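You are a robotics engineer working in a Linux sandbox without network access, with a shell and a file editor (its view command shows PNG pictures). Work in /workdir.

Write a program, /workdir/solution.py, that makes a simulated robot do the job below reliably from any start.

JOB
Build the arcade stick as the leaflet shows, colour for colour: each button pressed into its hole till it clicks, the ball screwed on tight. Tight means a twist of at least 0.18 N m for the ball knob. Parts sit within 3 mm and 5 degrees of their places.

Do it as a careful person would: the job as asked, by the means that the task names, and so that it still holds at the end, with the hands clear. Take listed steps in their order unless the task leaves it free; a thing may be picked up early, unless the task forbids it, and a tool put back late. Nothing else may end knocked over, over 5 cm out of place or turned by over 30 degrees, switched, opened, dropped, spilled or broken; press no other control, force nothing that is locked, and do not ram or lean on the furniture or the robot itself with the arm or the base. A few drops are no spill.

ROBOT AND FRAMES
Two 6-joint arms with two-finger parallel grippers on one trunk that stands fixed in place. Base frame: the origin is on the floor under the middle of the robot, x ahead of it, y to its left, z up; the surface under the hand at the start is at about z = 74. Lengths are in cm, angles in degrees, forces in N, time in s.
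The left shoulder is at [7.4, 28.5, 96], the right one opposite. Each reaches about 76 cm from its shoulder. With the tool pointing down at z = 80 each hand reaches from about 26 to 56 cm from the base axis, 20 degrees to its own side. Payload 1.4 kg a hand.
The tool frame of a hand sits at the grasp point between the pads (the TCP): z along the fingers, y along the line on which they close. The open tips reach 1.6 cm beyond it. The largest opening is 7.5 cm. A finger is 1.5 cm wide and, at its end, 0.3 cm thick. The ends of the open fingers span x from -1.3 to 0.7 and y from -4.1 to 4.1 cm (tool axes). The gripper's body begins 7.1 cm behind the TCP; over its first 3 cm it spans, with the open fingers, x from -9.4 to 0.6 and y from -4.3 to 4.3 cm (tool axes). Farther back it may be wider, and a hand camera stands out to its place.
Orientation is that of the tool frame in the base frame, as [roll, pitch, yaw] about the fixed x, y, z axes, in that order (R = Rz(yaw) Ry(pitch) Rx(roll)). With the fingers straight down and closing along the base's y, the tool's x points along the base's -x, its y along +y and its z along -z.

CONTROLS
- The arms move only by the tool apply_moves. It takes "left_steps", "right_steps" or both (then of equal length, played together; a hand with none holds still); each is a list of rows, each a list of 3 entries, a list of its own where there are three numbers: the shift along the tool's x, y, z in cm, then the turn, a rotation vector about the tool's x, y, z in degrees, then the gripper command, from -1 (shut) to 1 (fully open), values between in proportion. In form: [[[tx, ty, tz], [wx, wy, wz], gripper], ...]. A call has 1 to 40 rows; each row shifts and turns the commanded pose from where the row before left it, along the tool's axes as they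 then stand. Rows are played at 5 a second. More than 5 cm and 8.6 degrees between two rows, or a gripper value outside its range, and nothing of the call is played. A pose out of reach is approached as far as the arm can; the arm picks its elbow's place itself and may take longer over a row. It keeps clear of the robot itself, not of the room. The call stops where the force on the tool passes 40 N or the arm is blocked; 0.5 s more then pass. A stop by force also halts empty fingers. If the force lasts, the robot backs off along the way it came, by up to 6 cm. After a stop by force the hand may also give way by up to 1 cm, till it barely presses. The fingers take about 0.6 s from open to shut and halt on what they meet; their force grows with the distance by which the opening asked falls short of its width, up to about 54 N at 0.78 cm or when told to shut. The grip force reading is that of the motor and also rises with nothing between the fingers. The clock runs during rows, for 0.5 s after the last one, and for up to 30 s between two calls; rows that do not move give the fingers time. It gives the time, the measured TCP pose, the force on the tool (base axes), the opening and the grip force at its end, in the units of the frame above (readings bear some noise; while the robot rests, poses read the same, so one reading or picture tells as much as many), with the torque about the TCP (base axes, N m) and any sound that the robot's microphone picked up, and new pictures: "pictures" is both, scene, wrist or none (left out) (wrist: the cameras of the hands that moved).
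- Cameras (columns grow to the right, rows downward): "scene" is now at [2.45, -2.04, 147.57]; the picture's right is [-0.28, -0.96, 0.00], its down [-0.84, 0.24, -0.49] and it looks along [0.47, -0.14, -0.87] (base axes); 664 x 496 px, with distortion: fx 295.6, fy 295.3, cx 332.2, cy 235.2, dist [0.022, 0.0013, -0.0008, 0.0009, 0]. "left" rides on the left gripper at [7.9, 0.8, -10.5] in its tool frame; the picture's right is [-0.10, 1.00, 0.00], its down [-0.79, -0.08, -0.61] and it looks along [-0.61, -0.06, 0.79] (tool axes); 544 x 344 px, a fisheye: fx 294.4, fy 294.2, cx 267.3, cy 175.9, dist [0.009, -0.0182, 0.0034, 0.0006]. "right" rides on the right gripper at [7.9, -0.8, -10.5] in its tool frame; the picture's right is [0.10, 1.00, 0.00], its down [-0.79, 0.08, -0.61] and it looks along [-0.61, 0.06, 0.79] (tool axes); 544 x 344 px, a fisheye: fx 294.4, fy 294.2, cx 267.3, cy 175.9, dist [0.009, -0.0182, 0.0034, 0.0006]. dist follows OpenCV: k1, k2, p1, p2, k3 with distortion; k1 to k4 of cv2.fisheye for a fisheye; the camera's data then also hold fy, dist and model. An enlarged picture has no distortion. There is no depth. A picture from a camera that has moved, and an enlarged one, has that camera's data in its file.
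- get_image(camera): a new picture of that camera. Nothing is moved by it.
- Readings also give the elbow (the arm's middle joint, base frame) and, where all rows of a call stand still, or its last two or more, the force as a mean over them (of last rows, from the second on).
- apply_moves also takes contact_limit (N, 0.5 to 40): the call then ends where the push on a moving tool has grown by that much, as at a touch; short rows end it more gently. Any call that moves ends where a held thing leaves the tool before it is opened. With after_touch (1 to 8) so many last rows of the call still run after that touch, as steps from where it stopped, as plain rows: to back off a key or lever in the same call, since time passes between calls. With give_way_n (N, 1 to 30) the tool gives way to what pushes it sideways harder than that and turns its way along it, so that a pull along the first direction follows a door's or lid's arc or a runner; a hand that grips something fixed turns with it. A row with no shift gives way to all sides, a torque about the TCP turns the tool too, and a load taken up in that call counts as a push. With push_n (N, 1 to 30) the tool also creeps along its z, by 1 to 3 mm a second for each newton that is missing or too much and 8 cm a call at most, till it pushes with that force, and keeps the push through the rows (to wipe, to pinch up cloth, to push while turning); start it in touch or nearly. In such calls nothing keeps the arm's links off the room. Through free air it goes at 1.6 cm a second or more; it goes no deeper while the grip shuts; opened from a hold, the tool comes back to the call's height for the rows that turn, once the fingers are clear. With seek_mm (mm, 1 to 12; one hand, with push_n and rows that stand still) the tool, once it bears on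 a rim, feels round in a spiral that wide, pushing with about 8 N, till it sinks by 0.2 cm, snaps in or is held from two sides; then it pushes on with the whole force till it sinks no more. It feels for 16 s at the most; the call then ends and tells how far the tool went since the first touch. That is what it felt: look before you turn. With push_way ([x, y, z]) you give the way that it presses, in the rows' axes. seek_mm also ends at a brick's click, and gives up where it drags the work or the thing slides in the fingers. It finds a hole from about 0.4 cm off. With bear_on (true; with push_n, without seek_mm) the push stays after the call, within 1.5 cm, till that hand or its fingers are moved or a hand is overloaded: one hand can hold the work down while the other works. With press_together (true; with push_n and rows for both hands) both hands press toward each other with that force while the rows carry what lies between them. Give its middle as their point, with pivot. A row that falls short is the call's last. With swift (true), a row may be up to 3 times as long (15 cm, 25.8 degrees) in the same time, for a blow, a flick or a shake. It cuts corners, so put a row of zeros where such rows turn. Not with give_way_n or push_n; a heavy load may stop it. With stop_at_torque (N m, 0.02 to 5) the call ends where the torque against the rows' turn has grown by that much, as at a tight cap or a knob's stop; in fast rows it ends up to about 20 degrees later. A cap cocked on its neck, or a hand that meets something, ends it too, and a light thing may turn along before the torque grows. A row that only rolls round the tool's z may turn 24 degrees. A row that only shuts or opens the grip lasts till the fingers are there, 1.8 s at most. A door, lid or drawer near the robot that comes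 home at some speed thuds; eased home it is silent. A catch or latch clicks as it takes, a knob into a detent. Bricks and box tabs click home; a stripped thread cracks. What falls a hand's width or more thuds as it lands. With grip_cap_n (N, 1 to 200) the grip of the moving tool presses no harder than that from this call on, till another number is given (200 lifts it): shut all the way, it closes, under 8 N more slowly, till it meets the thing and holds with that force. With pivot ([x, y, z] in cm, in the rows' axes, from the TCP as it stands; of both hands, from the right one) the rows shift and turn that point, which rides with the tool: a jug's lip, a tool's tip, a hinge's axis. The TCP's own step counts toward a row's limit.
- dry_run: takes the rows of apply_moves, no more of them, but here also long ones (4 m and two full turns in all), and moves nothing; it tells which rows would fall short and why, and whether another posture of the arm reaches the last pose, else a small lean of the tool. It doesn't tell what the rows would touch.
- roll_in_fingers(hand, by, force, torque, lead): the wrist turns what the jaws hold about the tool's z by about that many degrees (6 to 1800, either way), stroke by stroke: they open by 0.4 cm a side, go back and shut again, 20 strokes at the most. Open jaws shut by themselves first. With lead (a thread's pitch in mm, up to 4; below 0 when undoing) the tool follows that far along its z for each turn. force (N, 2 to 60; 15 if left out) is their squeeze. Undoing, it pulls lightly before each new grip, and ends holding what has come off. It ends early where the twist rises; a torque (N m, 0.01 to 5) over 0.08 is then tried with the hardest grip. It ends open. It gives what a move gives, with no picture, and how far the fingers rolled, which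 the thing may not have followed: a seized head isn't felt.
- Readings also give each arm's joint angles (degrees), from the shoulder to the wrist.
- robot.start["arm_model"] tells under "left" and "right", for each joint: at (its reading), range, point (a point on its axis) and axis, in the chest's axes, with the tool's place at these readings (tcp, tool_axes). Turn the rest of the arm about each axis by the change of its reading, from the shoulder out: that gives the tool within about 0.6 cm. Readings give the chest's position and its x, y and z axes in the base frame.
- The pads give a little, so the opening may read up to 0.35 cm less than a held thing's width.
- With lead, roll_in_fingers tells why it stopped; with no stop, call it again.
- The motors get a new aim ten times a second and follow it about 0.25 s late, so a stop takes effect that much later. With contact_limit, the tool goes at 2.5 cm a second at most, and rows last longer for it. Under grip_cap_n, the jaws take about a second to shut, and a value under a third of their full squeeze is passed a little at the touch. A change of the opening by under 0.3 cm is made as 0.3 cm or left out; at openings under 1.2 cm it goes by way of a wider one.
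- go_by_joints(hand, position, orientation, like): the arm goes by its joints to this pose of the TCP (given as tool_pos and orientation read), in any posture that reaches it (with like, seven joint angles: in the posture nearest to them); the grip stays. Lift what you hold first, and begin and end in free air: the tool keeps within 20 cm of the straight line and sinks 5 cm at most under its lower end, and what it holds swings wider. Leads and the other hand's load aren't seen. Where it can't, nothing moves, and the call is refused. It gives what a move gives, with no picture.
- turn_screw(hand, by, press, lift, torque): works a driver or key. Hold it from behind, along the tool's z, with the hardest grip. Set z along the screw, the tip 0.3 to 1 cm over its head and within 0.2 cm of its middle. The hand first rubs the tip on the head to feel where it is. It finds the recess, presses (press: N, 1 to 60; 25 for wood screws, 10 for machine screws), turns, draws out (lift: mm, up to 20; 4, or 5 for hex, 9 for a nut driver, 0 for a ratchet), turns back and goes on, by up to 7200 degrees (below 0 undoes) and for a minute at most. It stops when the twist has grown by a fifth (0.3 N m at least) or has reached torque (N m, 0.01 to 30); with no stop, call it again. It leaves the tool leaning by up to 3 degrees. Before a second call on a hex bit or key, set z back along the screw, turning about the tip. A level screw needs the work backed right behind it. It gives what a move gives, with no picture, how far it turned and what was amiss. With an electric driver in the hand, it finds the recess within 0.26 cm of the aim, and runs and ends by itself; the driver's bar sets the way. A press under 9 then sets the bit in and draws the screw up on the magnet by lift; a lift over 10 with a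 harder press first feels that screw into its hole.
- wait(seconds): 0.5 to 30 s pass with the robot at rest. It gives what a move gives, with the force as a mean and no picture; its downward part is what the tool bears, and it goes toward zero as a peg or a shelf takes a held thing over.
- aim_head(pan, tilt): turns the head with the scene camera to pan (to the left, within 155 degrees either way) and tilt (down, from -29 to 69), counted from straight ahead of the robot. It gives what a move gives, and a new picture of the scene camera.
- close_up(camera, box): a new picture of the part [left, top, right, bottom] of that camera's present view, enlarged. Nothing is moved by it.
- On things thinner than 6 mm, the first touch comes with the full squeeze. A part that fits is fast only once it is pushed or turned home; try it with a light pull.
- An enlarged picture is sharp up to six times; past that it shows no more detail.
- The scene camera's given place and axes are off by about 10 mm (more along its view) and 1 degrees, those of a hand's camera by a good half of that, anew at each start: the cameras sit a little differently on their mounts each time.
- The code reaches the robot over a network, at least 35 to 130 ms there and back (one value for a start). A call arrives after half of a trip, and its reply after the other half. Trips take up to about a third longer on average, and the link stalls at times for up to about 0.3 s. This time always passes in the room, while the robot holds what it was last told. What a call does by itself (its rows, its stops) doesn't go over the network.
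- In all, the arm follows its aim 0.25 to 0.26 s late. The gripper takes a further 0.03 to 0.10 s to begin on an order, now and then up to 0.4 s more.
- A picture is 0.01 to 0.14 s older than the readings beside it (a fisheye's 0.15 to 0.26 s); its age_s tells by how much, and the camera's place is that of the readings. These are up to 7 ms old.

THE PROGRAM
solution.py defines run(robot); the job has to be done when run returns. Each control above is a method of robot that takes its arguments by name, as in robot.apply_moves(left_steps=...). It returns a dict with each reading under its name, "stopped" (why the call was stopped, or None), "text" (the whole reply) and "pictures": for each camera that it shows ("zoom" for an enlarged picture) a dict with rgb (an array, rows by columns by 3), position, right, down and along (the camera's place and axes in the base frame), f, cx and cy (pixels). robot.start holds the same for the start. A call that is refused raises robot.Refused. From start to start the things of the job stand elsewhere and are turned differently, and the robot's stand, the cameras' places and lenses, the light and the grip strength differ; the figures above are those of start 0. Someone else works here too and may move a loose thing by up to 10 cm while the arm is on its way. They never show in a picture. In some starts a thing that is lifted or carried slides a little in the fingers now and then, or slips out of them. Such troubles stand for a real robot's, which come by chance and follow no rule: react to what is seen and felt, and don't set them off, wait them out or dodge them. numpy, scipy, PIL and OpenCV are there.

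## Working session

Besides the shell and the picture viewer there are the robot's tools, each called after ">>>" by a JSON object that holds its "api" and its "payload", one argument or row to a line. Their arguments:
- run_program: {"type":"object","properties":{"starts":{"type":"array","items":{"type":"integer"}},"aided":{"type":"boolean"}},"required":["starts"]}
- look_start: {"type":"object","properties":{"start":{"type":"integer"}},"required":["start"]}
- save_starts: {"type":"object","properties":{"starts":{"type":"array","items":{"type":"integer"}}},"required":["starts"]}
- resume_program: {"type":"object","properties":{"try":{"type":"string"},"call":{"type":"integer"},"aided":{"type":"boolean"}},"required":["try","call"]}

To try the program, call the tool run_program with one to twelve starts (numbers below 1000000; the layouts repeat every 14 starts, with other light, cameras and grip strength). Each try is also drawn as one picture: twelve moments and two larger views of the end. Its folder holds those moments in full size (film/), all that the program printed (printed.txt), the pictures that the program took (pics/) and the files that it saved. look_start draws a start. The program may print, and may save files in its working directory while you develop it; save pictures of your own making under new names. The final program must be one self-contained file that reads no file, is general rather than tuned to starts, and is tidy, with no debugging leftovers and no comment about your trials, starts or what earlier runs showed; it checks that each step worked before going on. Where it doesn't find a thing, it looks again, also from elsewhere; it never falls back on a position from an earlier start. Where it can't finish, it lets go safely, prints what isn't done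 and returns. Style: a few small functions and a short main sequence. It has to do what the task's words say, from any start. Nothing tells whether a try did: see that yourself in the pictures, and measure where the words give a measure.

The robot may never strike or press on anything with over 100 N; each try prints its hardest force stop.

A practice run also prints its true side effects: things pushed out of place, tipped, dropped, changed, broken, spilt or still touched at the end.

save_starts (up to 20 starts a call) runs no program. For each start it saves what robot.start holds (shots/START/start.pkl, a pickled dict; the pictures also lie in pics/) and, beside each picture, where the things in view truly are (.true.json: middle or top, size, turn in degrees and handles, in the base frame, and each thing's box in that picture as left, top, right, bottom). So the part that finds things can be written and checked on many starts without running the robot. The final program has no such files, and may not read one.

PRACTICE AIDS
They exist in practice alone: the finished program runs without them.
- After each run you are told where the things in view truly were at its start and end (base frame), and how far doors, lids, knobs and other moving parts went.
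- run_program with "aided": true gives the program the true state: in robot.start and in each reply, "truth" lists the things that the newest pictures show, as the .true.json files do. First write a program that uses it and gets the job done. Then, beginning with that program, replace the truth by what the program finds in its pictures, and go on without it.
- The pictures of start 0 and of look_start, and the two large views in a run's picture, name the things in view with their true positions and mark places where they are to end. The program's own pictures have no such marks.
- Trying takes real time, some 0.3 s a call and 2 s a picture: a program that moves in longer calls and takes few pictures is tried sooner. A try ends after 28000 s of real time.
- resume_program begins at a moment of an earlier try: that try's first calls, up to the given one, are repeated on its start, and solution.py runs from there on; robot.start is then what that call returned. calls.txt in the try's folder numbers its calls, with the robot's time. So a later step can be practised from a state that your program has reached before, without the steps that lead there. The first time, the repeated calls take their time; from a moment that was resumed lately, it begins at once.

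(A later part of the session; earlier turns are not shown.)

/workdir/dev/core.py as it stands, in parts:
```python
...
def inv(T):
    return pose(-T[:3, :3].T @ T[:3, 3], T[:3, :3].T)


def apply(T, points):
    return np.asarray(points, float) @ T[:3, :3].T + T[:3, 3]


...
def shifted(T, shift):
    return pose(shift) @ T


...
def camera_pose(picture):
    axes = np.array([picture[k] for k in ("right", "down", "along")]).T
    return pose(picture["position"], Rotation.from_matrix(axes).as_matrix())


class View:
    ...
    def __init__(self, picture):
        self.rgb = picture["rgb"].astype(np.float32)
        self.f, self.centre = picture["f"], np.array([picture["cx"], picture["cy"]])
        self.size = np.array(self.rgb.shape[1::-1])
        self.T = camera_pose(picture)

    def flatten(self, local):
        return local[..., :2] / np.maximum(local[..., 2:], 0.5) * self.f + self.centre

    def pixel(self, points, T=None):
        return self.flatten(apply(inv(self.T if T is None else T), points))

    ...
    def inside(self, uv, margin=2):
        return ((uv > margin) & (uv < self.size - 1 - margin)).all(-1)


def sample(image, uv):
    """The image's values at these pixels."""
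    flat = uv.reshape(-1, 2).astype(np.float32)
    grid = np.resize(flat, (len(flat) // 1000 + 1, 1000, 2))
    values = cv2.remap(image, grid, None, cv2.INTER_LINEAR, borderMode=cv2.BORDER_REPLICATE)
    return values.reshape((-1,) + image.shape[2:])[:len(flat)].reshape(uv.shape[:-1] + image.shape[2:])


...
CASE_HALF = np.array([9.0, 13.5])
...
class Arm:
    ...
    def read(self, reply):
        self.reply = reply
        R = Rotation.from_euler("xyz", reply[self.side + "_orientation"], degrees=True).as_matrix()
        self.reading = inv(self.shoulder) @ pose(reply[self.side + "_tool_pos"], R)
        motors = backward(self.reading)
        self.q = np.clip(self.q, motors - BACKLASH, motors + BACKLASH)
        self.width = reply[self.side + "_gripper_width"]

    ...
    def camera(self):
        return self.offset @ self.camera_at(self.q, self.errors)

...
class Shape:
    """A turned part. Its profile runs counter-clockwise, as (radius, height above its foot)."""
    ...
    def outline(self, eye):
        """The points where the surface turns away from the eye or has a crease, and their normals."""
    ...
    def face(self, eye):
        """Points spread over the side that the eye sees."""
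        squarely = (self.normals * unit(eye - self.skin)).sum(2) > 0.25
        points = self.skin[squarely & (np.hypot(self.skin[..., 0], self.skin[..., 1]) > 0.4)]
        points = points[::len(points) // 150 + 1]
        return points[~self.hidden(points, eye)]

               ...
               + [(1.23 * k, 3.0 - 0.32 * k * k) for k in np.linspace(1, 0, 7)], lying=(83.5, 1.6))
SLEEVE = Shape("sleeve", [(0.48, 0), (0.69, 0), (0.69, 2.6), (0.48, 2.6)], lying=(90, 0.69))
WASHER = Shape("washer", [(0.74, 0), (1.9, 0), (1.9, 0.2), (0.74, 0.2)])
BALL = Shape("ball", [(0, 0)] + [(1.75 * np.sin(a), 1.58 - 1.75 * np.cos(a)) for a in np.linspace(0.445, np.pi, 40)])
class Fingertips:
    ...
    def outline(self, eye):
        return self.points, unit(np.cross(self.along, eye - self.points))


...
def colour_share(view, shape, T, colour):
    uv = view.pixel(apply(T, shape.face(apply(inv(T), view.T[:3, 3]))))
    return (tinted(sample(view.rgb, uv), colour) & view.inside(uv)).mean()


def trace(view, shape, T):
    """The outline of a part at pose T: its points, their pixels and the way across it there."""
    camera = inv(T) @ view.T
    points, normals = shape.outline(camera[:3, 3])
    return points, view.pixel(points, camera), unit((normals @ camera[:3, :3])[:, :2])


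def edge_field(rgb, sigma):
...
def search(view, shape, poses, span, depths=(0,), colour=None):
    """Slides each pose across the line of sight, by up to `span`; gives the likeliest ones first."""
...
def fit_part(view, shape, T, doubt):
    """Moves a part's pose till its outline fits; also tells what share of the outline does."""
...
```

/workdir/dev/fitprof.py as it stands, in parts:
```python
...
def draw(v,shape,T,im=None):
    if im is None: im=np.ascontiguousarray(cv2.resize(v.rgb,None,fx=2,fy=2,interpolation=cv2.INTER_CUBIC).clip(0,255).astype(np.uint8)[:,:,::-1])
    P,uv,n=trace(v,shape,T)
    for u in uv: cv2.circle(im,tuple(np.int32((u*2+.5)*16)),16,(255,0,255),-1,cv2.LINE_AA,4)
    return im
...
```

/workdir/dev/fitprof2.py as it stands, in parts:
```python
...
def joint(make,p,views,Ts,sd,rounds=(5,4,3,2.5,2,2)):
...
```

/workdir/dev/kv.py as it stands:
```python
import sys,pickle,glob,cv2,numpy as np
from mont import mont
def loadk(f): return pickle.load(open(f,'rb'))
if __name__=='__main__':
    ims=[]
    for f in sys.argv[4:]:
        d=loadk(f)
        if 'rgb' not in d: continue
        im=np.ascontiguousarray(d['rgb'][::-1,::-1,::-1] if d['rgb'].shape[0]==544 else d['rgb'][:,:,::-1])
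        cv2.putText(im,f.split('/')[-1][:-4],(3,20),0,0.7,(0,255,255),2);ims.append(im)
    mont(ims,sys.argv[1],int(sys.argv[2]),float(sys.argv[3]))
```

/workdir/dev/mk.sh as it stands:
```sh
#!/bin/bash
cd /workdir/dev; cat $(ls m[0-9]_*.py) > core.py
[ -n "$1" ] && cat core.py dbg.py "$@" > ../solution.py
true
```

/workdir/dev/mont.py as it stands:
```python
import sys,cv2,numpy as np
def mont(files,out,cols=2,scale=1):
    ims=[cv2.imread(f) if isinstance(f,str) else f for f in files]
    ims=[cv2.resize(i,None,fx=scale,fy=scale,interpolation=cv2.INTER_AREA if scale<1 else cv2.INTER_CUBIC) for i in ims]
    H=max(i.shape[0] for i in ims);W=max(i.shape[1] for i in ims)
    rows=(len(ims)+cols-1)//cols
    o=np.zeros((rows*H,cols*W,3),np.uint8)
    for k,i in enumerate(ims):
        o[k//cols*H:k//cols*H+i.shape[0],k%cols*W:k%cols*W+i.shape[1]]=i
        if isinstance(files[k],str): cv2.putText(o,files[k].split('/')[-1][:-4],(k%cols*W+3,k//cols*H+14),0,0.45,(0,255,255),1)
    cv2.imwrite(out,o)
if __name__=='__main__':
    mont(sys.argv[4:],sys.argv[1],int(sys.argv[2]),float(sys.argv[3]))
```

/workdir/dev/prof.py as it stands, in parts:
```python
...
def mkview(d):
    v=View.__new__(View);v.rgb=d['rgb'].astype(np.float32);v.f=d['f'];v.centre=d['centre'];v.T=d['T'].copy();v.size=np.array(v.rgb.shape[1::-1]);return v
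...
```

```bash
cd /workdir; grep -v '^cal' runs/019*/dbg.txt | cut -c1-170; cd dev;  python3 kv.py /tmp/a.png 5 0.6 $(ls ../runs/019_start0/k*.pkl)
```

```text
   keys {'right_mean force', 'left_mean force'}
tips 0.8382352941176471 [ 0.51 -0.03 -0.02 -0.17  0.56  0.43]
tips 1.0 [ 0.19  0.31  0.02  0.1   0.31 -0.37]
lean 44 -15.0 -22.5 0.5659578677263207 0.8587647352131025
    settle 0 [-0.23  0.21 -0.5 ]
  see blue sleeve 0.78 0.82 [ 0.02  0.1  -0.03] [-0.01 -0.    1.  ]
    settle 1 [-0.09  0.08 -0.18]
  see blue sleeve 0.84 0.65 [-0.07 -0.1  -0.02] [-0.01  0.    1.  ]
    settle 2 [-0.06 -0.   -0.07]
    grip tool [-18.95  12.5   -3.52] dq [-0.21  0.17  0.    0.19  0.2  -0.42] F [-0.7, 2.2, 2.4] w 1.29 24.7
    settle 1 [ 0.02  0.11 -0.44]
  panel 391 [ 0.06 -0.02  0.01] [-0.09  0.12 -0.05]
  see blue sleeve 0.75 0.76 [-0.01  0.02  0.11] [-0. -0.  1.]
    settle 2 [0.09 0.01 0.08]
  panel 410 [-0.03  0.   -0.02] [-0.  0.  0.]
     n 0 r 0 foot [-0.1  -0.01  2.81] lead [ 0.01  0.18 -0.53] Fz 1.0 24.6
     n 1 r 0 foot [-0.11  0.01  2.64] lead [ 0.1   0.17 -0.61] Fz 1.6 24.2
     n 2 r 0 foot [-0.08 -0.02  2.54] lead [ 0.14  0.19 -0.76] Fz 1.4 24.6
     n 3 r 0 foot [-0.01  0.02  2.2 ] lead [ 0.13  0.18 -0.67] Fz 0.6 25.1
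     n 4 r 0 foot [ 0.05 -0.02  2.04] lead [ 0.08  0.2  -0.76] Fz 0.9 25.1
     n 5 r 0 foot [ 0.15 -0.09  1.93] lead [-0.04  0.28 -0.9 ] Fz 1.1 25.2
     n 6 r 0 foot [ 0.08 -0.03  1.63] lead [-0.07  0.29 -0.85] Fz 1.5 24.3
     n 7 r 0 foot [-0.01  0.03  1.35] lead [-0.05  0.26 -0.82] Fz 0.7 24.8
     n 8 r 0 foot [ 0.04 -0.    1.21] lead [-0.09  0.27 -0.93] Fz 2.0 24.8
     n 9 r 0 foot [ 0.04 -0.01  1.12] lead [-0.11  0.28 -1.09] Fz 2.5 24.1
     n 10 r 0 foot [ 0.06 -0.02  1.11] lead [-0.15  0.29 -1.33] Fz 4.4 24.5
     n 11 r 0 foot [ 0.06 -0.02  1.07] lead [-0.19  0.31 -1.54] Fz 4.3 24.7
     n 12 r 0 foot [ 0.06 -0.03  1.11] lead [-0.22  0.32 -1.83] Fz 5.5 24.8
     n 13 r 0 foot [ 0.07 -0.03  1.06] lead [-0.27  0.34 -2.03] Fz 6.1 24.2
     n 14 r 0.1 foot [ 0.06 -0.02  1.03] lead [-0.3   0.35 -2.  ] Fz 7.7 24.8
     n 15 r 0.0 foot [ 0.06 -0.02  1.03] lead [-0.35  0.36 -2.25] Fz 7.3 24.9
     n 16 r 0.1 foot [-0.01  0.04  0.7 ] lead [-0.31  0.31 -1.92] Fz 3.3 24.6
     n 17 r 0.0 foot [ 0.01  0.03 -0.31] lead [-0.34  0.32 -1.16] Fz 2.1 24.5
   keys {'taken'}
   true [(array([0. , 7.8, 2.2]), 1, -54.0)]
    open tool [-0.77  8.18  3.17] dq [ 0.1   0.59  0.5  -0.   -0.12 -0.2 ] F [0.1, 0.1, 2.7] w 2.39 0.2
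   true [(array([0. , 7.8, 1.2]), 0, -54.0)]
lean 40 -22.5 -37.5 1.8583365361353852 0.8519220821427594
    settle 0 [-0.1  -0.03 -0.37]
  see orange washer 0.93 0.93 [-0.18  0.12  0.04] [ 0. -0.  1.]
    settle 2 [-0.01  0.01 -0.06]
  see orange washer 0.76 0.88 [-0.   -0.05 -0.01] [-0.   -0.01  1.  ]
    settle 3 [-0.2   0.03 -0.09]
    grip tool [-7.2  24.26 -3.27] dq [-0.2   0.35  0.56 -0.25  0.09 -0.06] F [1.4, 0.2, 1.9] w 3.59 20.8
    settle 1 [ 0.17 -0.26  0.34]
  panel 494 [ 0.05 -0.01 -0.01] [-0.05  0.12 -0.01]
  see orange washer 0.51 0.89 [-0.95  0.82  0.39] [-0.03 -0.02  1.  ]
    settle 1 [ 0.04  0.04 -0.05]
  panel 470 [ 0.04  0.   -0.01] [ 0.01 -0.02  0.05]
     n 0 r 0 foot [-0.01 -0.03  2.9 ] lead [-0.09  0.19 -0.32] Fz 0.5 27.1
     n 1 r 0 foot [ 0.07 -0.08  2.76] lead [-0.16  0.26 -0.43] Fz 1.0 27.8
     n 2 r 0 foot [ 0.18 -0.15  2.75] lead [-0.3   0.38 -0.68] Fz 1.3 27.4
     n 3 r 0 foot [ 0.19 -0.16  2.75] lead [-0.43  0.49 -0.95] Fz 2.8 27.5
     n 4 r 0 foot [ 0.18 -0.15  2.71] lead [-0.55  0.59 -1.17] Fz 2.5 26.7
     n 5 r 0 foot [ 0.18 -0.17  2.69] lead [-0.67  0.71 -1.41] Fz 3.9 27.6
     n 6 r 0 foot [ 0.18 -0.16  2.69] lead [-0.79  0.81 -1.67] Fz 3.4 27.4
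     n 7 r 0 foot [ 0.18 -0.17  2.71] lead [-0.91  0.93 -1.95] Fz 3.4 27.7
     n 8 r 0 foot [ 0.18 -0.18  2.7 ] lead [-1.03  1.05 -2.2 ] Fz 3.9 27.4
     n 9 r 0.1 foot [ 0.17 -0.15  2.69] lead [-1.14  1.14 -2.2 ] Fz 2.1 27.5
     n 10 r 0.2 foot [0.01 0.03 2.67] lead [-1.1   1.06 -2.17] Fz 2.6 27.3
     n 11 r 0.3 foot [-0.15  0.11  2.69] lead [-0.96  0.97 -2.18] Fz 3.2 27.0
     n 12 r 0.4 foot [-0.14  0.1   2.67] lead [-0.87  0.91 -2.15] Fz 4.1 27.3
     n 13 r 0.5 foot [-0.06 -0.    2.71] lead [-0.85  0.94 -2.19] Fz 4.3 26.8
     n 14 r 0.6 foot [0.02 0.02 2.68] lead [-0.88  0.91 -2.16] Fz 3.8 27.2
     n 15 r 0.7 foot [ 0.08 -0.01  2.68] lead [-0.96  0.93 -2.16] Fz 4.3 27.8
     n 16 r 0.8 foot [0.07 0.01 2.68] lead [-1.    0.92 -2.17] Fz 4.3 27.4
     n 17 r 0.9 foot [ 0.18 -0.02  2.67] lead [-1.16  0.94 -2.16] Fz 3.8 27.9
     n 18 r 1.0 foot [0.09 0.09 2.67] lead [-1.2   0.84 -2.16] Fz 4.0 27.8
   true [(array([1. , 7.1, 3.7]), 3, -108.0)]
    open tool [-0.25  8.    3.42] dq [ 0.09  0.44  0.7   0.68 -0.16  0.  ] F [0.3, -0.3, 1.0] w 4.85 0.0
   true [(array([1.1, 7.6, 1.7]), 75, -119.0)]
58 0 [ 63.76  24.63 123.67 -23.27   1.55  -3.13] [ 63.8   39.51 125.26 -39.75   1.52  -3.11]
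  touch 2.223244749102018 n [0.85 0.   0.53] [-5.1, -9.7, 25.9]
70 0 [ 63.67  27.7  133.17 -47.85   1.75  -2.85] [ 63.71  45.82 131.65 -64.45   1.71  -2.83]
   !! 195 apply_moves ["right hand out of reach, approached as far as the arm can: row 1 (row 1: the arm would meet the robot's body; short by 0.4 cm and 0.0 degrees)"]
   keys {'right hand out of reach, approached as far as the arm can'}
   !! 196 apply_moves ["right hand out of reach, approached as far as the arm can: row 1 (row 1: the arm would meet the robot's body; short by 1.4 cm and 0.0 degrees)"]
   !! 197 apply_moves ["right hand out of reach, approached as far as the arm can: row 1 (row 1: the arm would meet the robot's body; short by 1.7 cm and 0.0 degrees)"]
   !! 198 apply_moves ["right hand out of reach, approached as far as the arm can: row 1 (row 1: the arm would meet the robot's body; short by 2.1 cm and 0.0 degrees)"]
   !! 199 apply_moves ["right hand out of reach, approached as far as the arm can: row 1 (row 1: the arm would meet the robot's body; short by 2.5 cm and 0.0 degrees)"]
   !! 200 apply_moves ["right hand out of reach, approached as far as the arm can: row 1 (row 1: the arm would meet the robot's body; short by 1.9 cm and 0.0 degrees)"]
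   !! 201 apply_moves ["right hand out of reach, approached as far as the arm can: row 1 (row 1: the arm would meet the robot's body; short by 2.1 cm and 0.0 degrees)"]
   !! 202 apply_moves ["right hand out of reach, approached as far as the arm can: row 1 (row 1: the arm would meet the robot's body; short by 2.3 cm and 0.0 degrees)"]
   !! 203 apply_moves ["right hand out of reach, approached as far as the arm can: row 1 (row 1: the arm would meet the robot's body; short by 2.0 cm and 0.0 degrees)"]
   !! 204 apply_moves ["right hand out of reach, approached as far as the arm can: row 1 (row 1: the arm would meet the robot's body; short by 2.0 cm and 0.0 degrees)"]
  touch 5.503607926719209 n [0.94 0.   0.34] [-5.9, -10.8, 25.7]
85 0 [ 63.58  38.84 138.91 -79.74   1.88  -2.42] [ 63.63  59.2  132.58 -93.76   1.83  -2.42]
70 30 [ 59.99  28.77 133.41 -49.05   5.16  25.91] [ 60.03  47.06 131.47 -65.4    5.12  25.92]
   !! 216 apply_moves ["right hand out of reach, approached as far as the arm can: row 1 (row 1: the arm would meet the robot's body; short by 0.7 cm and 0.0 degrees)"]
   !! 217 apply_moves ["right hand out of reach, approached as far as the arm can: row 1 (row 1: the arm would meet the robot's body; short by 1.5 cm and 3.0 degrees)"]
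   !! 218 apply_moves ["right hand out of reach, approached as far as the arm can: row 1 (row 1: the arm would meet the robot's body; short by 2.1 cm and 3.0 degrees)"]
   !! 219 apply_moves ["right hand out of reach, approached as far as the arm can: row 1 (row 1: the arm would meet the robot's body; short by 1.4 cm and 2.0 degrees)"]
   !! 220 apply_moves ["right hand out of reach, approached as far as the arm can: row 1 (row 1: the arm would meet the robot's body; short by 1.8 cm and 2.0 degrees)"]
   !! 221 apply_moves ["right hand out of reach, approached as far as the arm can: row 1 (row 1: the arm would meet the robot's body; short by 2.1 cm and 2.0 degrees)"]
   !! 222 apply_moves ["right hand out of reach, approached as far as the arm can: row 1 (row 1: the arm would meet the robot's body; short by 2.5 cm and 2.0 degrees)"]
   !! 223 apply_moves ["right hand out of reach, approached as far as the arm can: row 1 (row 1: the arm would meet the robot's body; short by 1.9 cm and 1.0 degrees)"]
   !! 224 apply_moves ["right hand out of reach, approached as far as the arm can: row 1 (row 1: the arm would meet the robot's body; short by 2.1 cm and 1.0 degrees)"]
   !! 225 apply_moves ["right hand out of reach, approached as far as the arm can: row 1 (row 1: the arm would meet the robot's body; short by 2.3 cm and 1.0 degrees)"]
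   !! 226 apply_moves ["right hand out of reach, approached as far as the arm can: row 1 (row 1: the arm would meet the robot's body; short by 1.9 cm and 1.0 degrees)"]
  touch 4.88581866030245 n [ 0.79 -0.51  0.33] [-2.0, -13.7, 24.2]
   !! 227 apply_moves ["stopped in row 4 (right hand): the force on the tool passed its limit at 40 N (the readings are from after the stop) (hand on the robot's body); t
   keys {'stops so far', 'stopped in row 4 (right hand)'}
70 -30 [ 67.33  28.65 133.79 -49.43  -1.64 -31.62] [ 67.37  47.04 131.81 -65.85  -1.68 -31.61]
   !! 237 apply_moves ["right hand out of reach, approached as far as the arm can: row 1 (row 1: the arm would meet the robot's body; short by 0.7 cm and 0.0 degrees)"]
   !! 238 apply_moves ["right hand out of reach, approached as far as the arm can: row 1 (row 1: the arm would meet the robot's body; short by 1.5 cm and 2.0 degrees)"]
   !! 239 apply_moves ["right hand out of reach, approached as far as the arm can: row 1 (row 1: the arm would meet the robot's body; short by 2.1 cm and 2.0 degrees)"]
   !! 240 apply_moves ["right hand out of reach, approached as far as the arm can: row 1 (row 1: the arm would meet the robot's body; short by 1.4 cm and 1.0 degrees)"]
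   !! 241 apply_moves ["right hand out of reach, approached as far as the arm can: row 1 (row 1: the arm would meet the robot's body; short by 1.8 cm and 1.0 degrees)"]
   !! 242 apply_moves ["right hand out of reach, approached as far as the arm can: row 1 (row 1: the arm would meet the robot's body; short by 2.1 cm and 1.0 degrees)"]
   !! 243 apply_moves ["right hand out of reach, approached as far as the arm can: row 1 (row 1: the arm would meet the robot's body; short by 2.5 cm and 1.0 degrees)"]
   !! 244 apply_moves ["right hand out of reach, approached as far as the arm can: row 1 (row 1: the arm would meet the robot's body; short by 1.9 cm and 1.0 degrees)"]
   !! 245 apply_moves ["right hand out of reach, approached as far as the arm can: row 1 (row 1: the arm would meet the robot's body; short by 2.0 cm and 1.0 degrees)"]
   !! 246 apply_moves ["right hand out of reach, approached as far as the arm can: row 1 (row 1: the arm would meet the robot's body; short by 2.4 cm and 1.0 degrees)"]
   !! 247 apply_moves ["right hand out of reach, approached as far as the arm can: row 1 (row 1: the arm would meet the robot's body; short by 1.9 cm and 0.0 degrees)"]
  touch 4.706253579635227 n [0.82 0.45 0.36] [-0.2, -1.1, 3.0]
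80 55 [ 57.31  38.86 137.38 -73.03   7.99  51.36] [ 57.36  58.81 131.29 -86.9    7.94  51.37]
80 -55 [ 69.89  38.8  137.94 -73.7   -4.22 -56.52] [ 69.93  58.89 131.77 -87.62  -4.26 -56.51]
```

View /tmp/a.png

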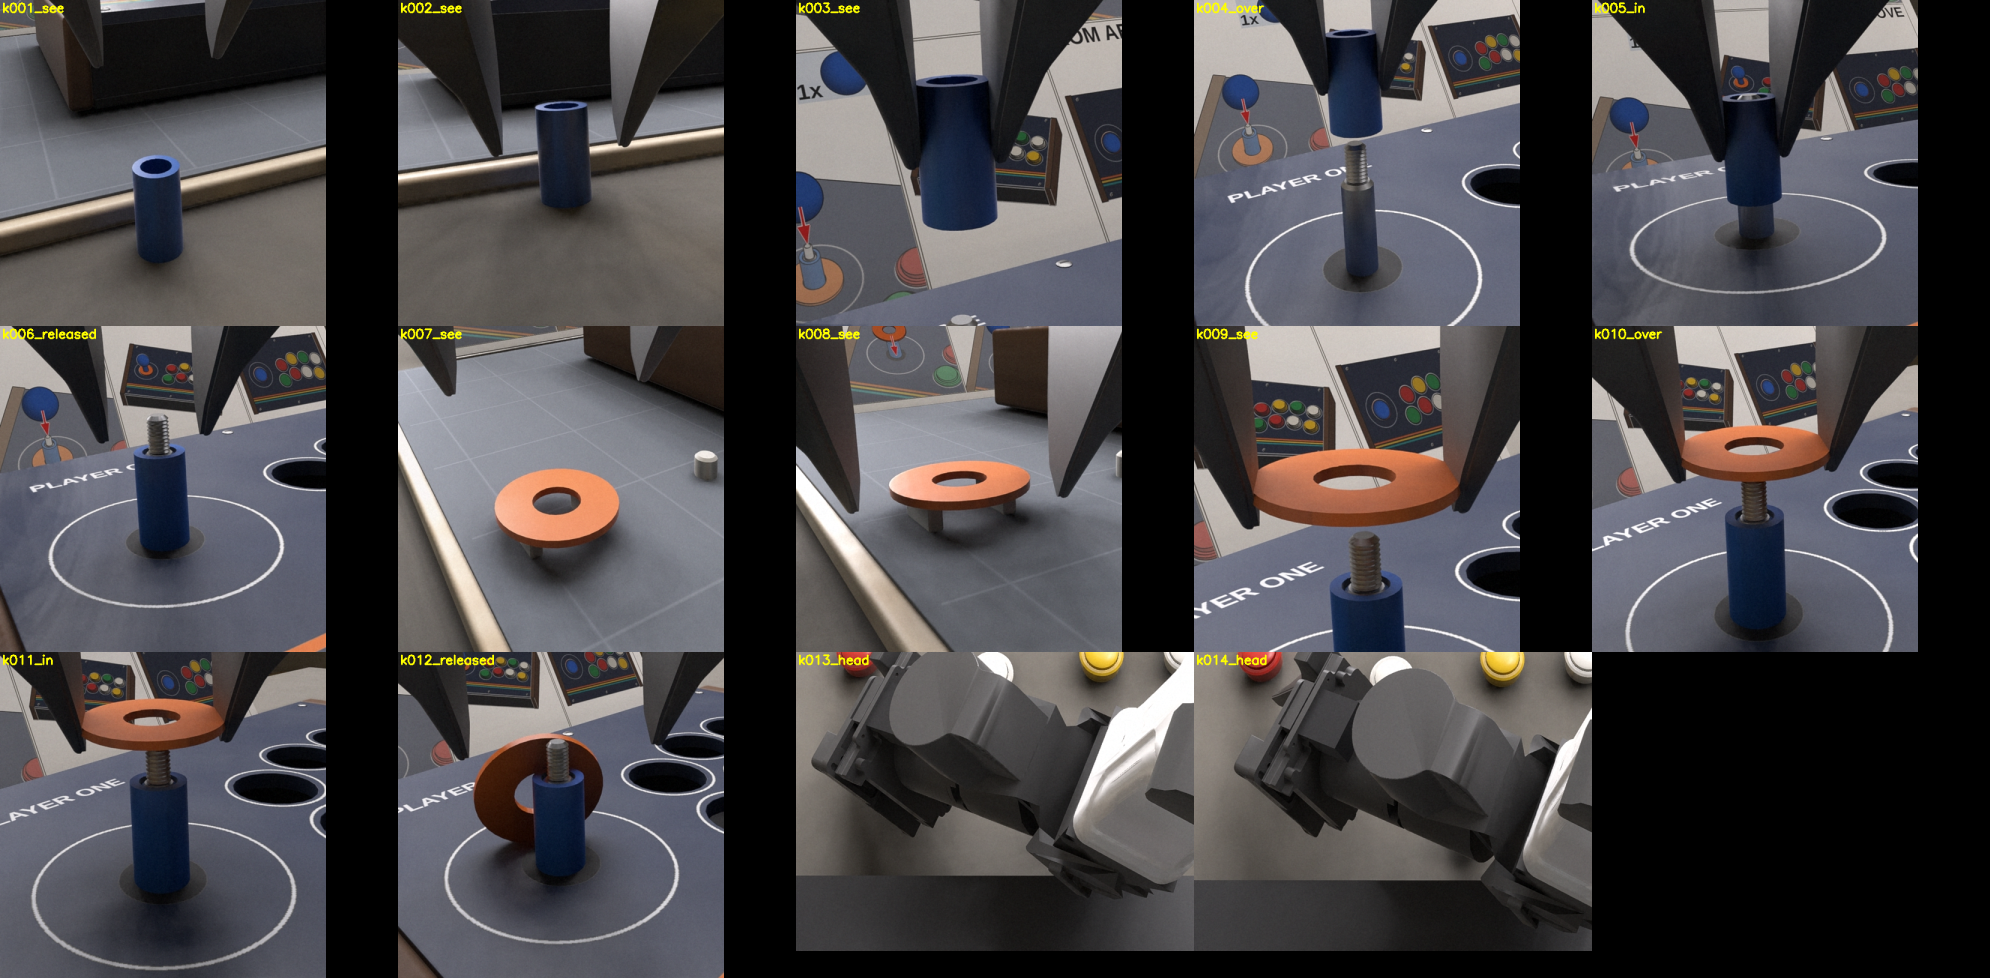

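```bash
cd /workdir/dev; cat fitprof.py fitprof2.py; ./mk.sh; cat > t5.py <<'EOF'
from core import *
from prof import mkview,loadk,mont
from fitprof import draw
np.set_printoptions(precision=2,suppress=True,linewidth=200)
ims=[]
for f in ('019_start0/k009_see','019_start0/k008_see','019_start0/k003_see','017_start0/k014_see'):
    d=loadk('../runs/'+f+'.pkl');v=mkview(d);sh={s.name:s for s in(BALL,SLEEVE,WASHER)}[d['shape']]
    ims.append(draw(v,sh,d['P']))
    if '009' in f:
        T=shifted(d['P'],[.95,-.82,-.39]);T2,s=fit_part(v,sh,search(v,sh,[T],.6,(0,),'orange')[0],(.4,.4,.4,5,5,5));print(s,T2[:3,3]-T[:3,3]);ims.append(draw(v,sh,T2))
mont(ims,'/tmp/a.png',3,.6)
EOF
python3 t5.py
```

```text
from core import *
from prof import mkview,loadk,mont
np.set_printoptions(precision=3,suppress=True,linewidth=200)
def button(p):
    rb,zf,zf2,rc,zc,rcap,zcap,rg=p
    dome=[(rcap*np.cos(a),zcap+(2.8-zcap)*(1-np.cos(a)**2)) for a in np.linspace(0,np.pi/2,8)]
    return Shape("b",[(0,0),(rb,0),(rb,zf),(1.65,zf),(1.65,zf2),(rc,zc),(rg,zc),(rg,zc-.15),(rcap,zc-.15)]+dome)
def draw(v,shape,T,im=None):
    if im is None: im=np.ascontiguousarray(cv2.resize(v.rgb,None,fx=2,fy=2,interpolation=cv2.INTER_CUBIC).clip(0,255).astype(np.uint8)[:,:,::-1])
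    P,uv,n=trace(v,shape,T)
    for u in uv: cv2.circle(im,tuple(np.int32((u*2+.5)*16)),16,(255,0,255),-1,cv2.LINE_AA,4)
    return im
def guess(v,box,z,R):
    # box in the flipped picture: left, right of flange, row of flange middle
    l,r,row=box;uv=np.array([543-(l+r)/2,543-row]);d=v.rays(uv);dist=2*R*v.f/(r-l)
    return pose(apply(v.T,d*dist)-UP*z)
if __name__=='__main__':
    R='../runs/006_start4/';s=1/.7
    p=np.array([1.47,2.0,2.2,1.5,2.35,1.25,2.6,1.3]);ims=[]
    for f,b in (('k005_button',(37*s,202*s,247*s)),('k006_button',(162*s,295*s,147*s)),('k011_washer',(44*s,335*s,232*s))):
        v=mkview(loadk(R+f+'.pkl'));sh=button(p);T=guess(v,b,2.1,1.65)
        T,q=fit_part(v,sh,T,np.array([1,1,1,8,8,8.]),(14,10,6,4,2.5,2));print(f,q,to_vector(T))
        ims.append(draw(v,sh,T)[::-1,::-1])
    mont([ims[0][400:,:800],ims[1][200:800,350:950],ims[2][300:]],'/tmp/a.png',3,.7)
from fitprof import *
from scipy.spatial import cKDTree
def button(p):
    rb,zf,zf2,rc,zc,rcap,zcap,rg,ch,chz,top=p
    dome=[(rcap*k,zcap+(top-zcap)*(1-k*k)) for k in np.linspace(1,0,7)]
    return Shape("b",[(0,0),(rb-ch,0),(rb,chz),(rb,zf),(1.65,zf),(1.65,zf2),(rc,zc),(rg,zc),(rg,zc-.15),(rcap,zc-.15)]+dome)
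def joint(make,p,views,Ts,sd,rounds=(5,4,3,2.5,2,2)):
    p0=p.copy()
    for reach in rounds:
        sh=make(p);F=[]
        for v,T in zip(views,Ts):
            P,uv,n=trace(v,sh,T);f,g=find_edges(blur(v.rgb,.8),uv,n,reach);g&=v.inside(uv);F.append((uv[g],f[g]))
        def res(x):
            sh=make(p+x[:len(p)]);out=[(p+x[:len(p)]-p0)/sd]
            for i,(v,T) in enumerate(zip(views,Ts)):
                y=x[len(p)+5*i:][:5]
                P,uv,n=trace(v,sh,T@to_pose(np.r_[y[:3],y[3:]*30,0]));j=cKDTree(uv).query(F[i][0])[1]
                out+=[soft(((uv[j]-F[i][1])*n[j]).sum(1)/(.15*reach+.1)),y[3:]*30/5]
            return np.concatenate(out)
        def jac(x): 
            return np.array([(res(x+e*.002)-res(x-e*.002))/.004 for e in np.eye(len(x))]).T
        x=least_squares(res,np.zeros(len(p)+5*len(views)),jac,max_nfev=8).x
        Ts=[T@to_pose(np.r_[x[len(p)+5*i:][:3],x[len(p)+5*i:][3:5]*30,0]) for i,T in enumerate(Ts)];p=p+x[:len(p)]
        print(p)
    return p,Ts
if __name__=='__main__':
    R='../runs/006_start4/';s=1/.7
    p=np.array([1.42,2.0,2.2,1.52,2.33,1.24,2.6,1.3,.1,.15,2.8]);views=[];Ts=[]
    for f,b in (('k005_button',(37*s,202*s,247*s)),('k006_button',(162*s,295*s,147*s)),('k011_washer',(44*s,335*s,215*s)),('k006_button',(1*s,198*s,275*s))):
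        v=mkview(loadk(R+f+'.pkl'));sh=button(p);T=guess(v,b,2.1,1.65)
        T,q=fit_part(v,sh,T,np.array([1,1,1,8,8,8.]),(14,10,6,4,2.5,2));print(f,q,to_vector(T));views.append(v);Ts.append(T)
    p,Ts=joint(button,p,views,Ts,.1)
    ims=[draw(v,button(p),T)[::-1,::-1] for v,T in zip(views,Ts)]
    for v,T in zip(views,Ts): T,q=fit_part(v,button(p),T,np.array([1,1,1,8,8,8.]));print(q,to_vector(T))
    mont([ims[0][450:,:700],ims[1][200:800,350:950],ims[2][350:,100:1000],ims[3][550:,:700]],'/tmp/a.png',2,.9)
0.48627450980392156 [-0.95  0.82  0.39]
```

View /tmp/a.png

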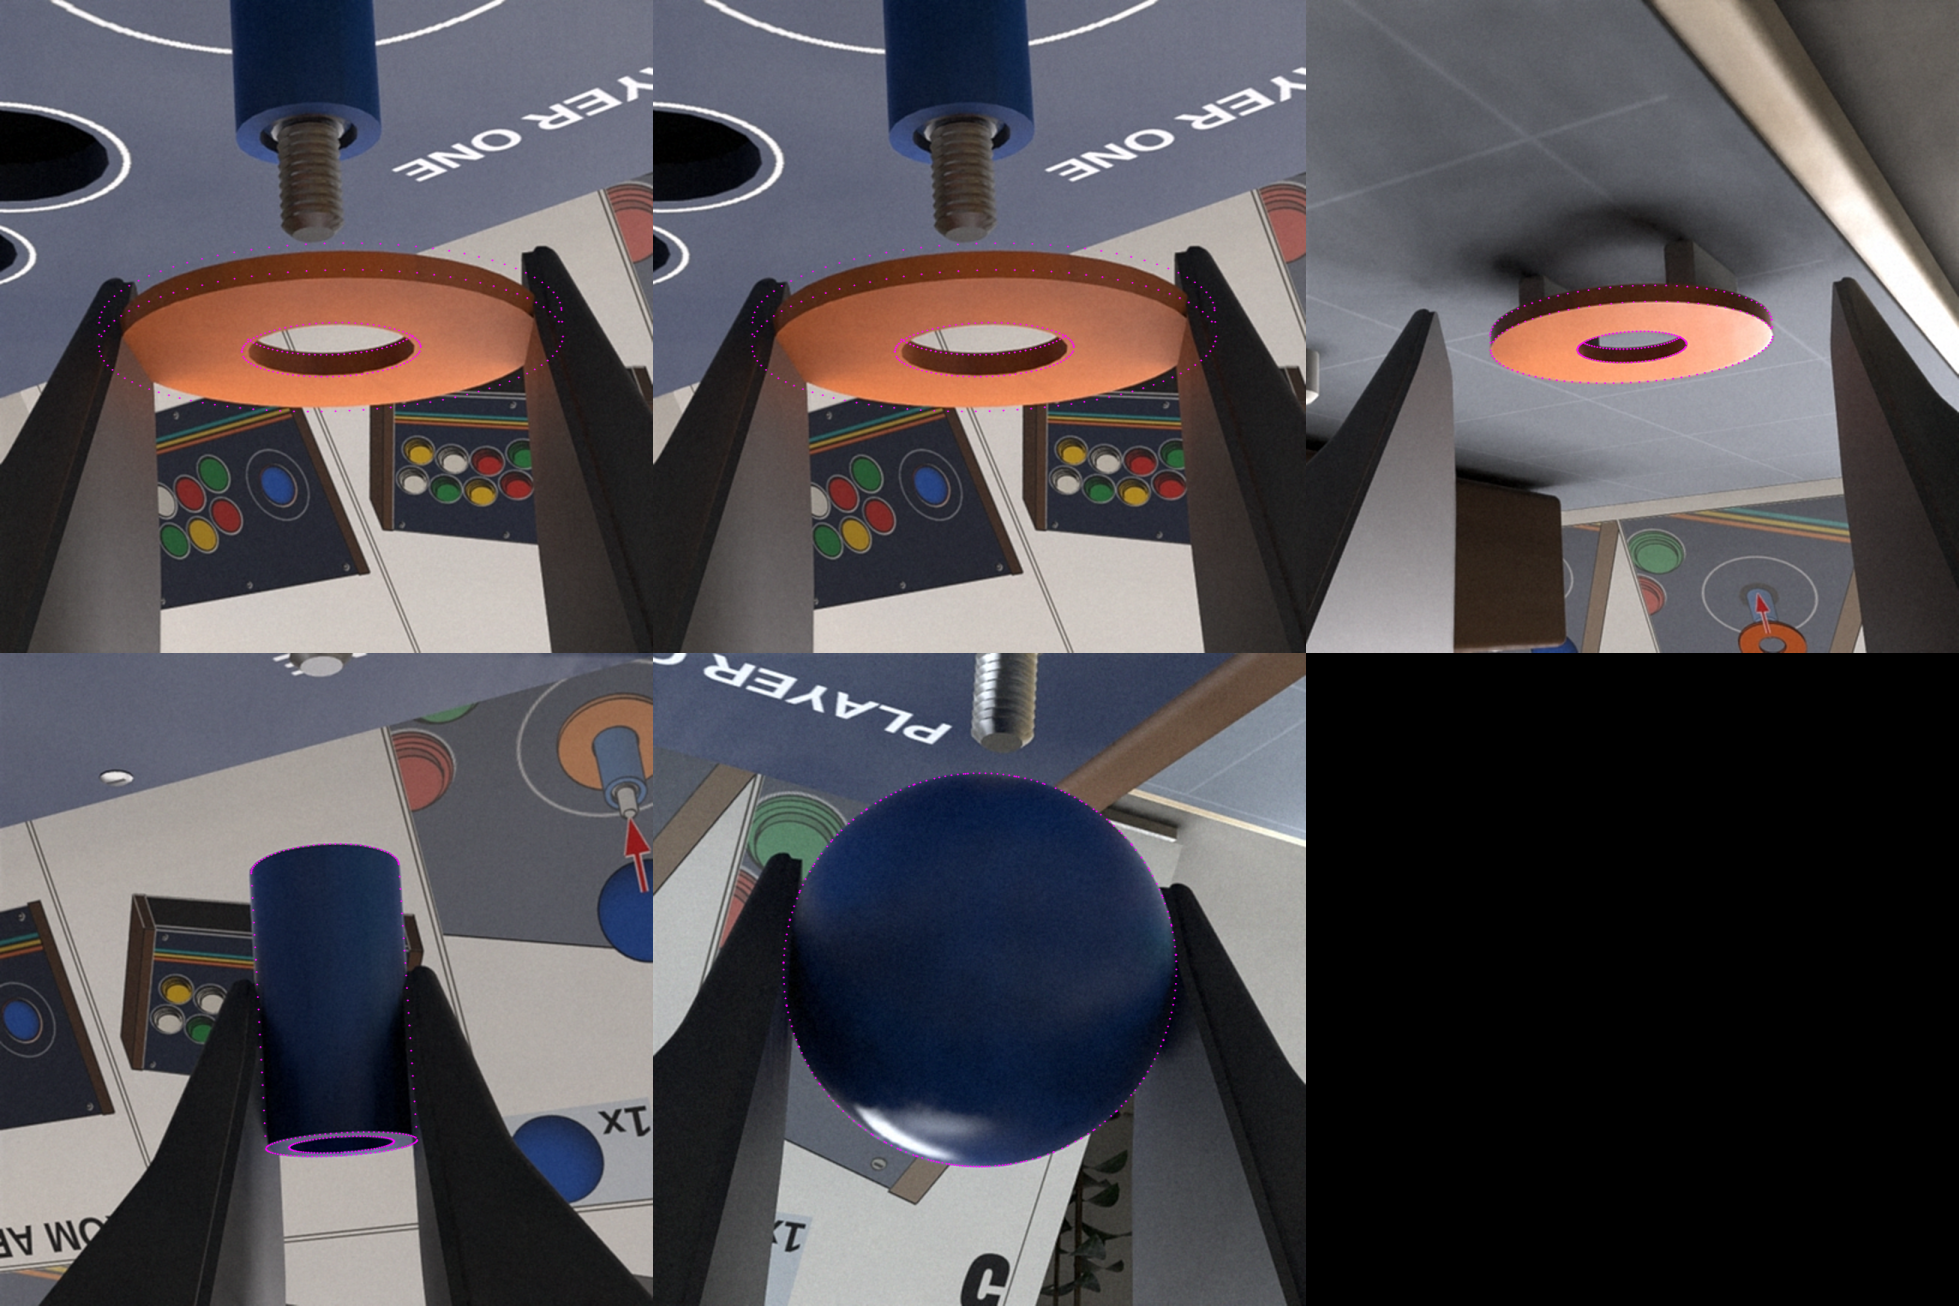

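```bash
cd /workdir/dev; cat > fitprof4.py <<'EOF'
from fitprof2 import *
def load(fs):
    ds=[loadk('../runs/'+f+'.pkl') for f in fs];return [mkview(d) for d in ds],[d['P'] for d in ds]
mk=lambda p:Shape('w',[(p[0],0),(1.9,0),(1.9,p[1]),(p[0],p[1])])
V,Ts=load(['019_start0/k007_see','019_start0/k008_see','017_start0/k009_see','017_start0/k010_see'])
p,T2=joint(mk,np.array([.74,.24]),V,Ts,.1,(4,3,2,2))
for v,T,T0 in zip(V,T2,Ts): T,q=fit_part(v,mk(p),T,(.4,.4,.4,3,3,3));print(q,T[:3,3]-T0[:3,3],T[:3,2])
mk=lambda p:Shape('s',[(p[0],0),(p[1],0),(p[1],2.6),(p[0],2.6)])
V,Ts=load(['019_start0/k001_see','019_start0/k002_see','019_start0/k003_see'])
p,T2=joint(mk,np.array([.48,.69]),V,Ts,.1,(4,3,2,2))
for v,T,T0 in zip(V,T2,Ts): T,q=fit_part(v,mk(p),T,(.4,.4,.4,3,3,3));print(q,T[:3,3]-T0[:3,3],T[:3,2])
EOF
python3 fitprof4.py
```

```text
[0.746 0.222]
[0.746 0.221]
[0.746 0.221]
[0.746 0.221]
0.9576923076923077 [ 0.025 -0.012 -0.035] [-0.    -0.004  1.   ]
0.9723320158102767 [ 0.027 -0.013 -0.029] [-0.001 -0.005  1.   ]
0.9576923076923077 [ 0.024 -0.012 -0.037] [ 0.001 -0.006  1.   ]
0.98828125 [ 0.022 -0.01  -0.028] [-0.001 -0.005  1.   ]
[0.464 0.695]
[0.464 0.699]
[0.465 0.7  ]
[0.465 0.7  ]
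0.89272030651341 [ 0.044 -0.012 -0.028] [-0.003 -0.003  1.   ]
0.9122137404580153 [ 0.021 -0.006 -0.005] [-0.007  0.001  1.   ]
0.7984790874524715 [ 0.019 -0.015 -0.002] [-0.004 -0.001  1.   ]
```

```bash
cd /workdir/dev; cp -r /workdir/dev /workdir/dev_bak1 2>/dev/null; python3 - <<'EOF'
s=open('m2_view.py').read()
s=s.replace('''        self.T = camera_pose(picture)

''','''        self.T = camera_pose(picture)
        self.jaws = None  # the tool's pose and opening, if it holds something

''',1)
s=s.replace('''        return ((uv > margin) & (uv < self.size - 1 - margin)).all(-1)
''','''        return ((uv > margin) & (uv < self.size - 1 - margin)).all(-1)

    def shows(self, points):
        """Which of these points lie neither in the case nor against a finger."""
        shown = (points[:, 2] > -0.15) | (abs(points[:, :2]) > CASE_HALF).any(1)
        if self.jaws:
            x, y, z = apply(inv(self.jaws[0]), points).T
            shown &= (abs(y) < self.jaws[1] / 2 - 0.1) | (x > 0.9) | (z > 1.9)
        return shown
''')
open('m2_view.py','w').write(s)

s=open('m4_shape.py').read()
s=s.replace('[(0.48, 0), (0.69, 0), (0.69, 2.6), (0.48, 2.6)], lying=(90, 0.69)','[(0.465, 0), (0.7, 0), (0.7, 2.6), (0.465, 2.6)], lying=(90, 0.7)')
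s=s.replace('[(0.74, 0), (1.9, 0), (1.9, 0.2), (0.74, 0.2)]','[(0.746, 0), (1.9, 0), (1.9, 0.22), (0.746, 0.22)]')
s=s.replace('''    uv = view.pixel(apply(T, shape.face(apply(inv(T), view.T[:3, 3]))))
    return''','''    points = apply(T, shape.face(apply(inv(T), view.T[:3, 3])))
    uv = view.pixel(points[view.shows(points)])
    return''')
s=s.replace('''    points, normals = shape.outline(camera[:3, 3])
    return points,''','''    points, normals = shape.outline(camera[:3, 3])
    shown = view.shows(apply(T, points))
    points, normals = points[shown], normals[shown]
    return points,''')
s=s.rstrip()+'''


def see(view, part, poses, span, depths=(0,), doubt=(0.4, 0.4, 0.4, 2, 2, 2)):
    """The pose of a part that is within `span` of one of these poses, or None."""
    fits = [fit_part(view, part.shape, T, doubt) for T in search(view, part.shape, poses, span, depths, part.colour)[:4]]
    T, share = max(fits, key=lambda fit: fit[1])
    return T if share > 0.5 and colour_share(view, part.shape, T, part.colour) > 0.35 else None


'''
open('m4_shape.py','w').write(s)
EOF
./mk.sh; cat > t5.py <<'EOF'
from core import *
from prof import mkview,loadk,mont
from fitprof import draw
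np.set_printoptions(precision=2,suppress=True,linewidth=200)
mount=None
d=loadk('../runs/019_start0/k009_see.pkl');v=mkview(d);sh=WASHER
A=loadk('../runs/017_start0/k017_arm.pkl')['arms']['left'];tool=v.T@inv(A['mount'])
T=shifted(d['P'],[.95,-.82,-.39]);print(apply(inv(tool),T[:3,3]))
for jaws in (None,(tool,3.57)):
  v.jaws=jaws
  for T0 in [T]+search(v,sh,[T],.8,(-.8,-.4,0,.4,.8),'orange'):
    T2,s=fit_part(v,sh,T0,(.4,.4,.4,5,5,5));print(round(s,2),T0[:3,3]-T[:3,3],T2[:3,3]-T[:3,3],T2[:3,2],apply(inv(tool),T2[:3,3]))
cv2.imwrite('/tmp/a.png',draw(v,sh,T2)[300:800])
EOF
python3 t5.py
```

```text
[ 0.06 -0.01  1.23]
0.89 [0. 0. 0.] [-0.16  0.15  0.06] [-0.03 -0.02  1.  ] [0.19 0.02 1.05]
0.89 [0. 0. 0.] [-0.16  0.15  0.06] [-0.03 -0.02  1.  ] [0.19 0.02 1.05]
0.98 [0. 0. 0.] [-0.14  0.14  0.05] [-0.03 -0.02  1.  ] [0.18 0.02 1.07]
0.98 [0. 0. 0.] [-0.14  0.14  0.05] [-0.03 -0.02  1.  ] [0.18 0.02 1.07]
```

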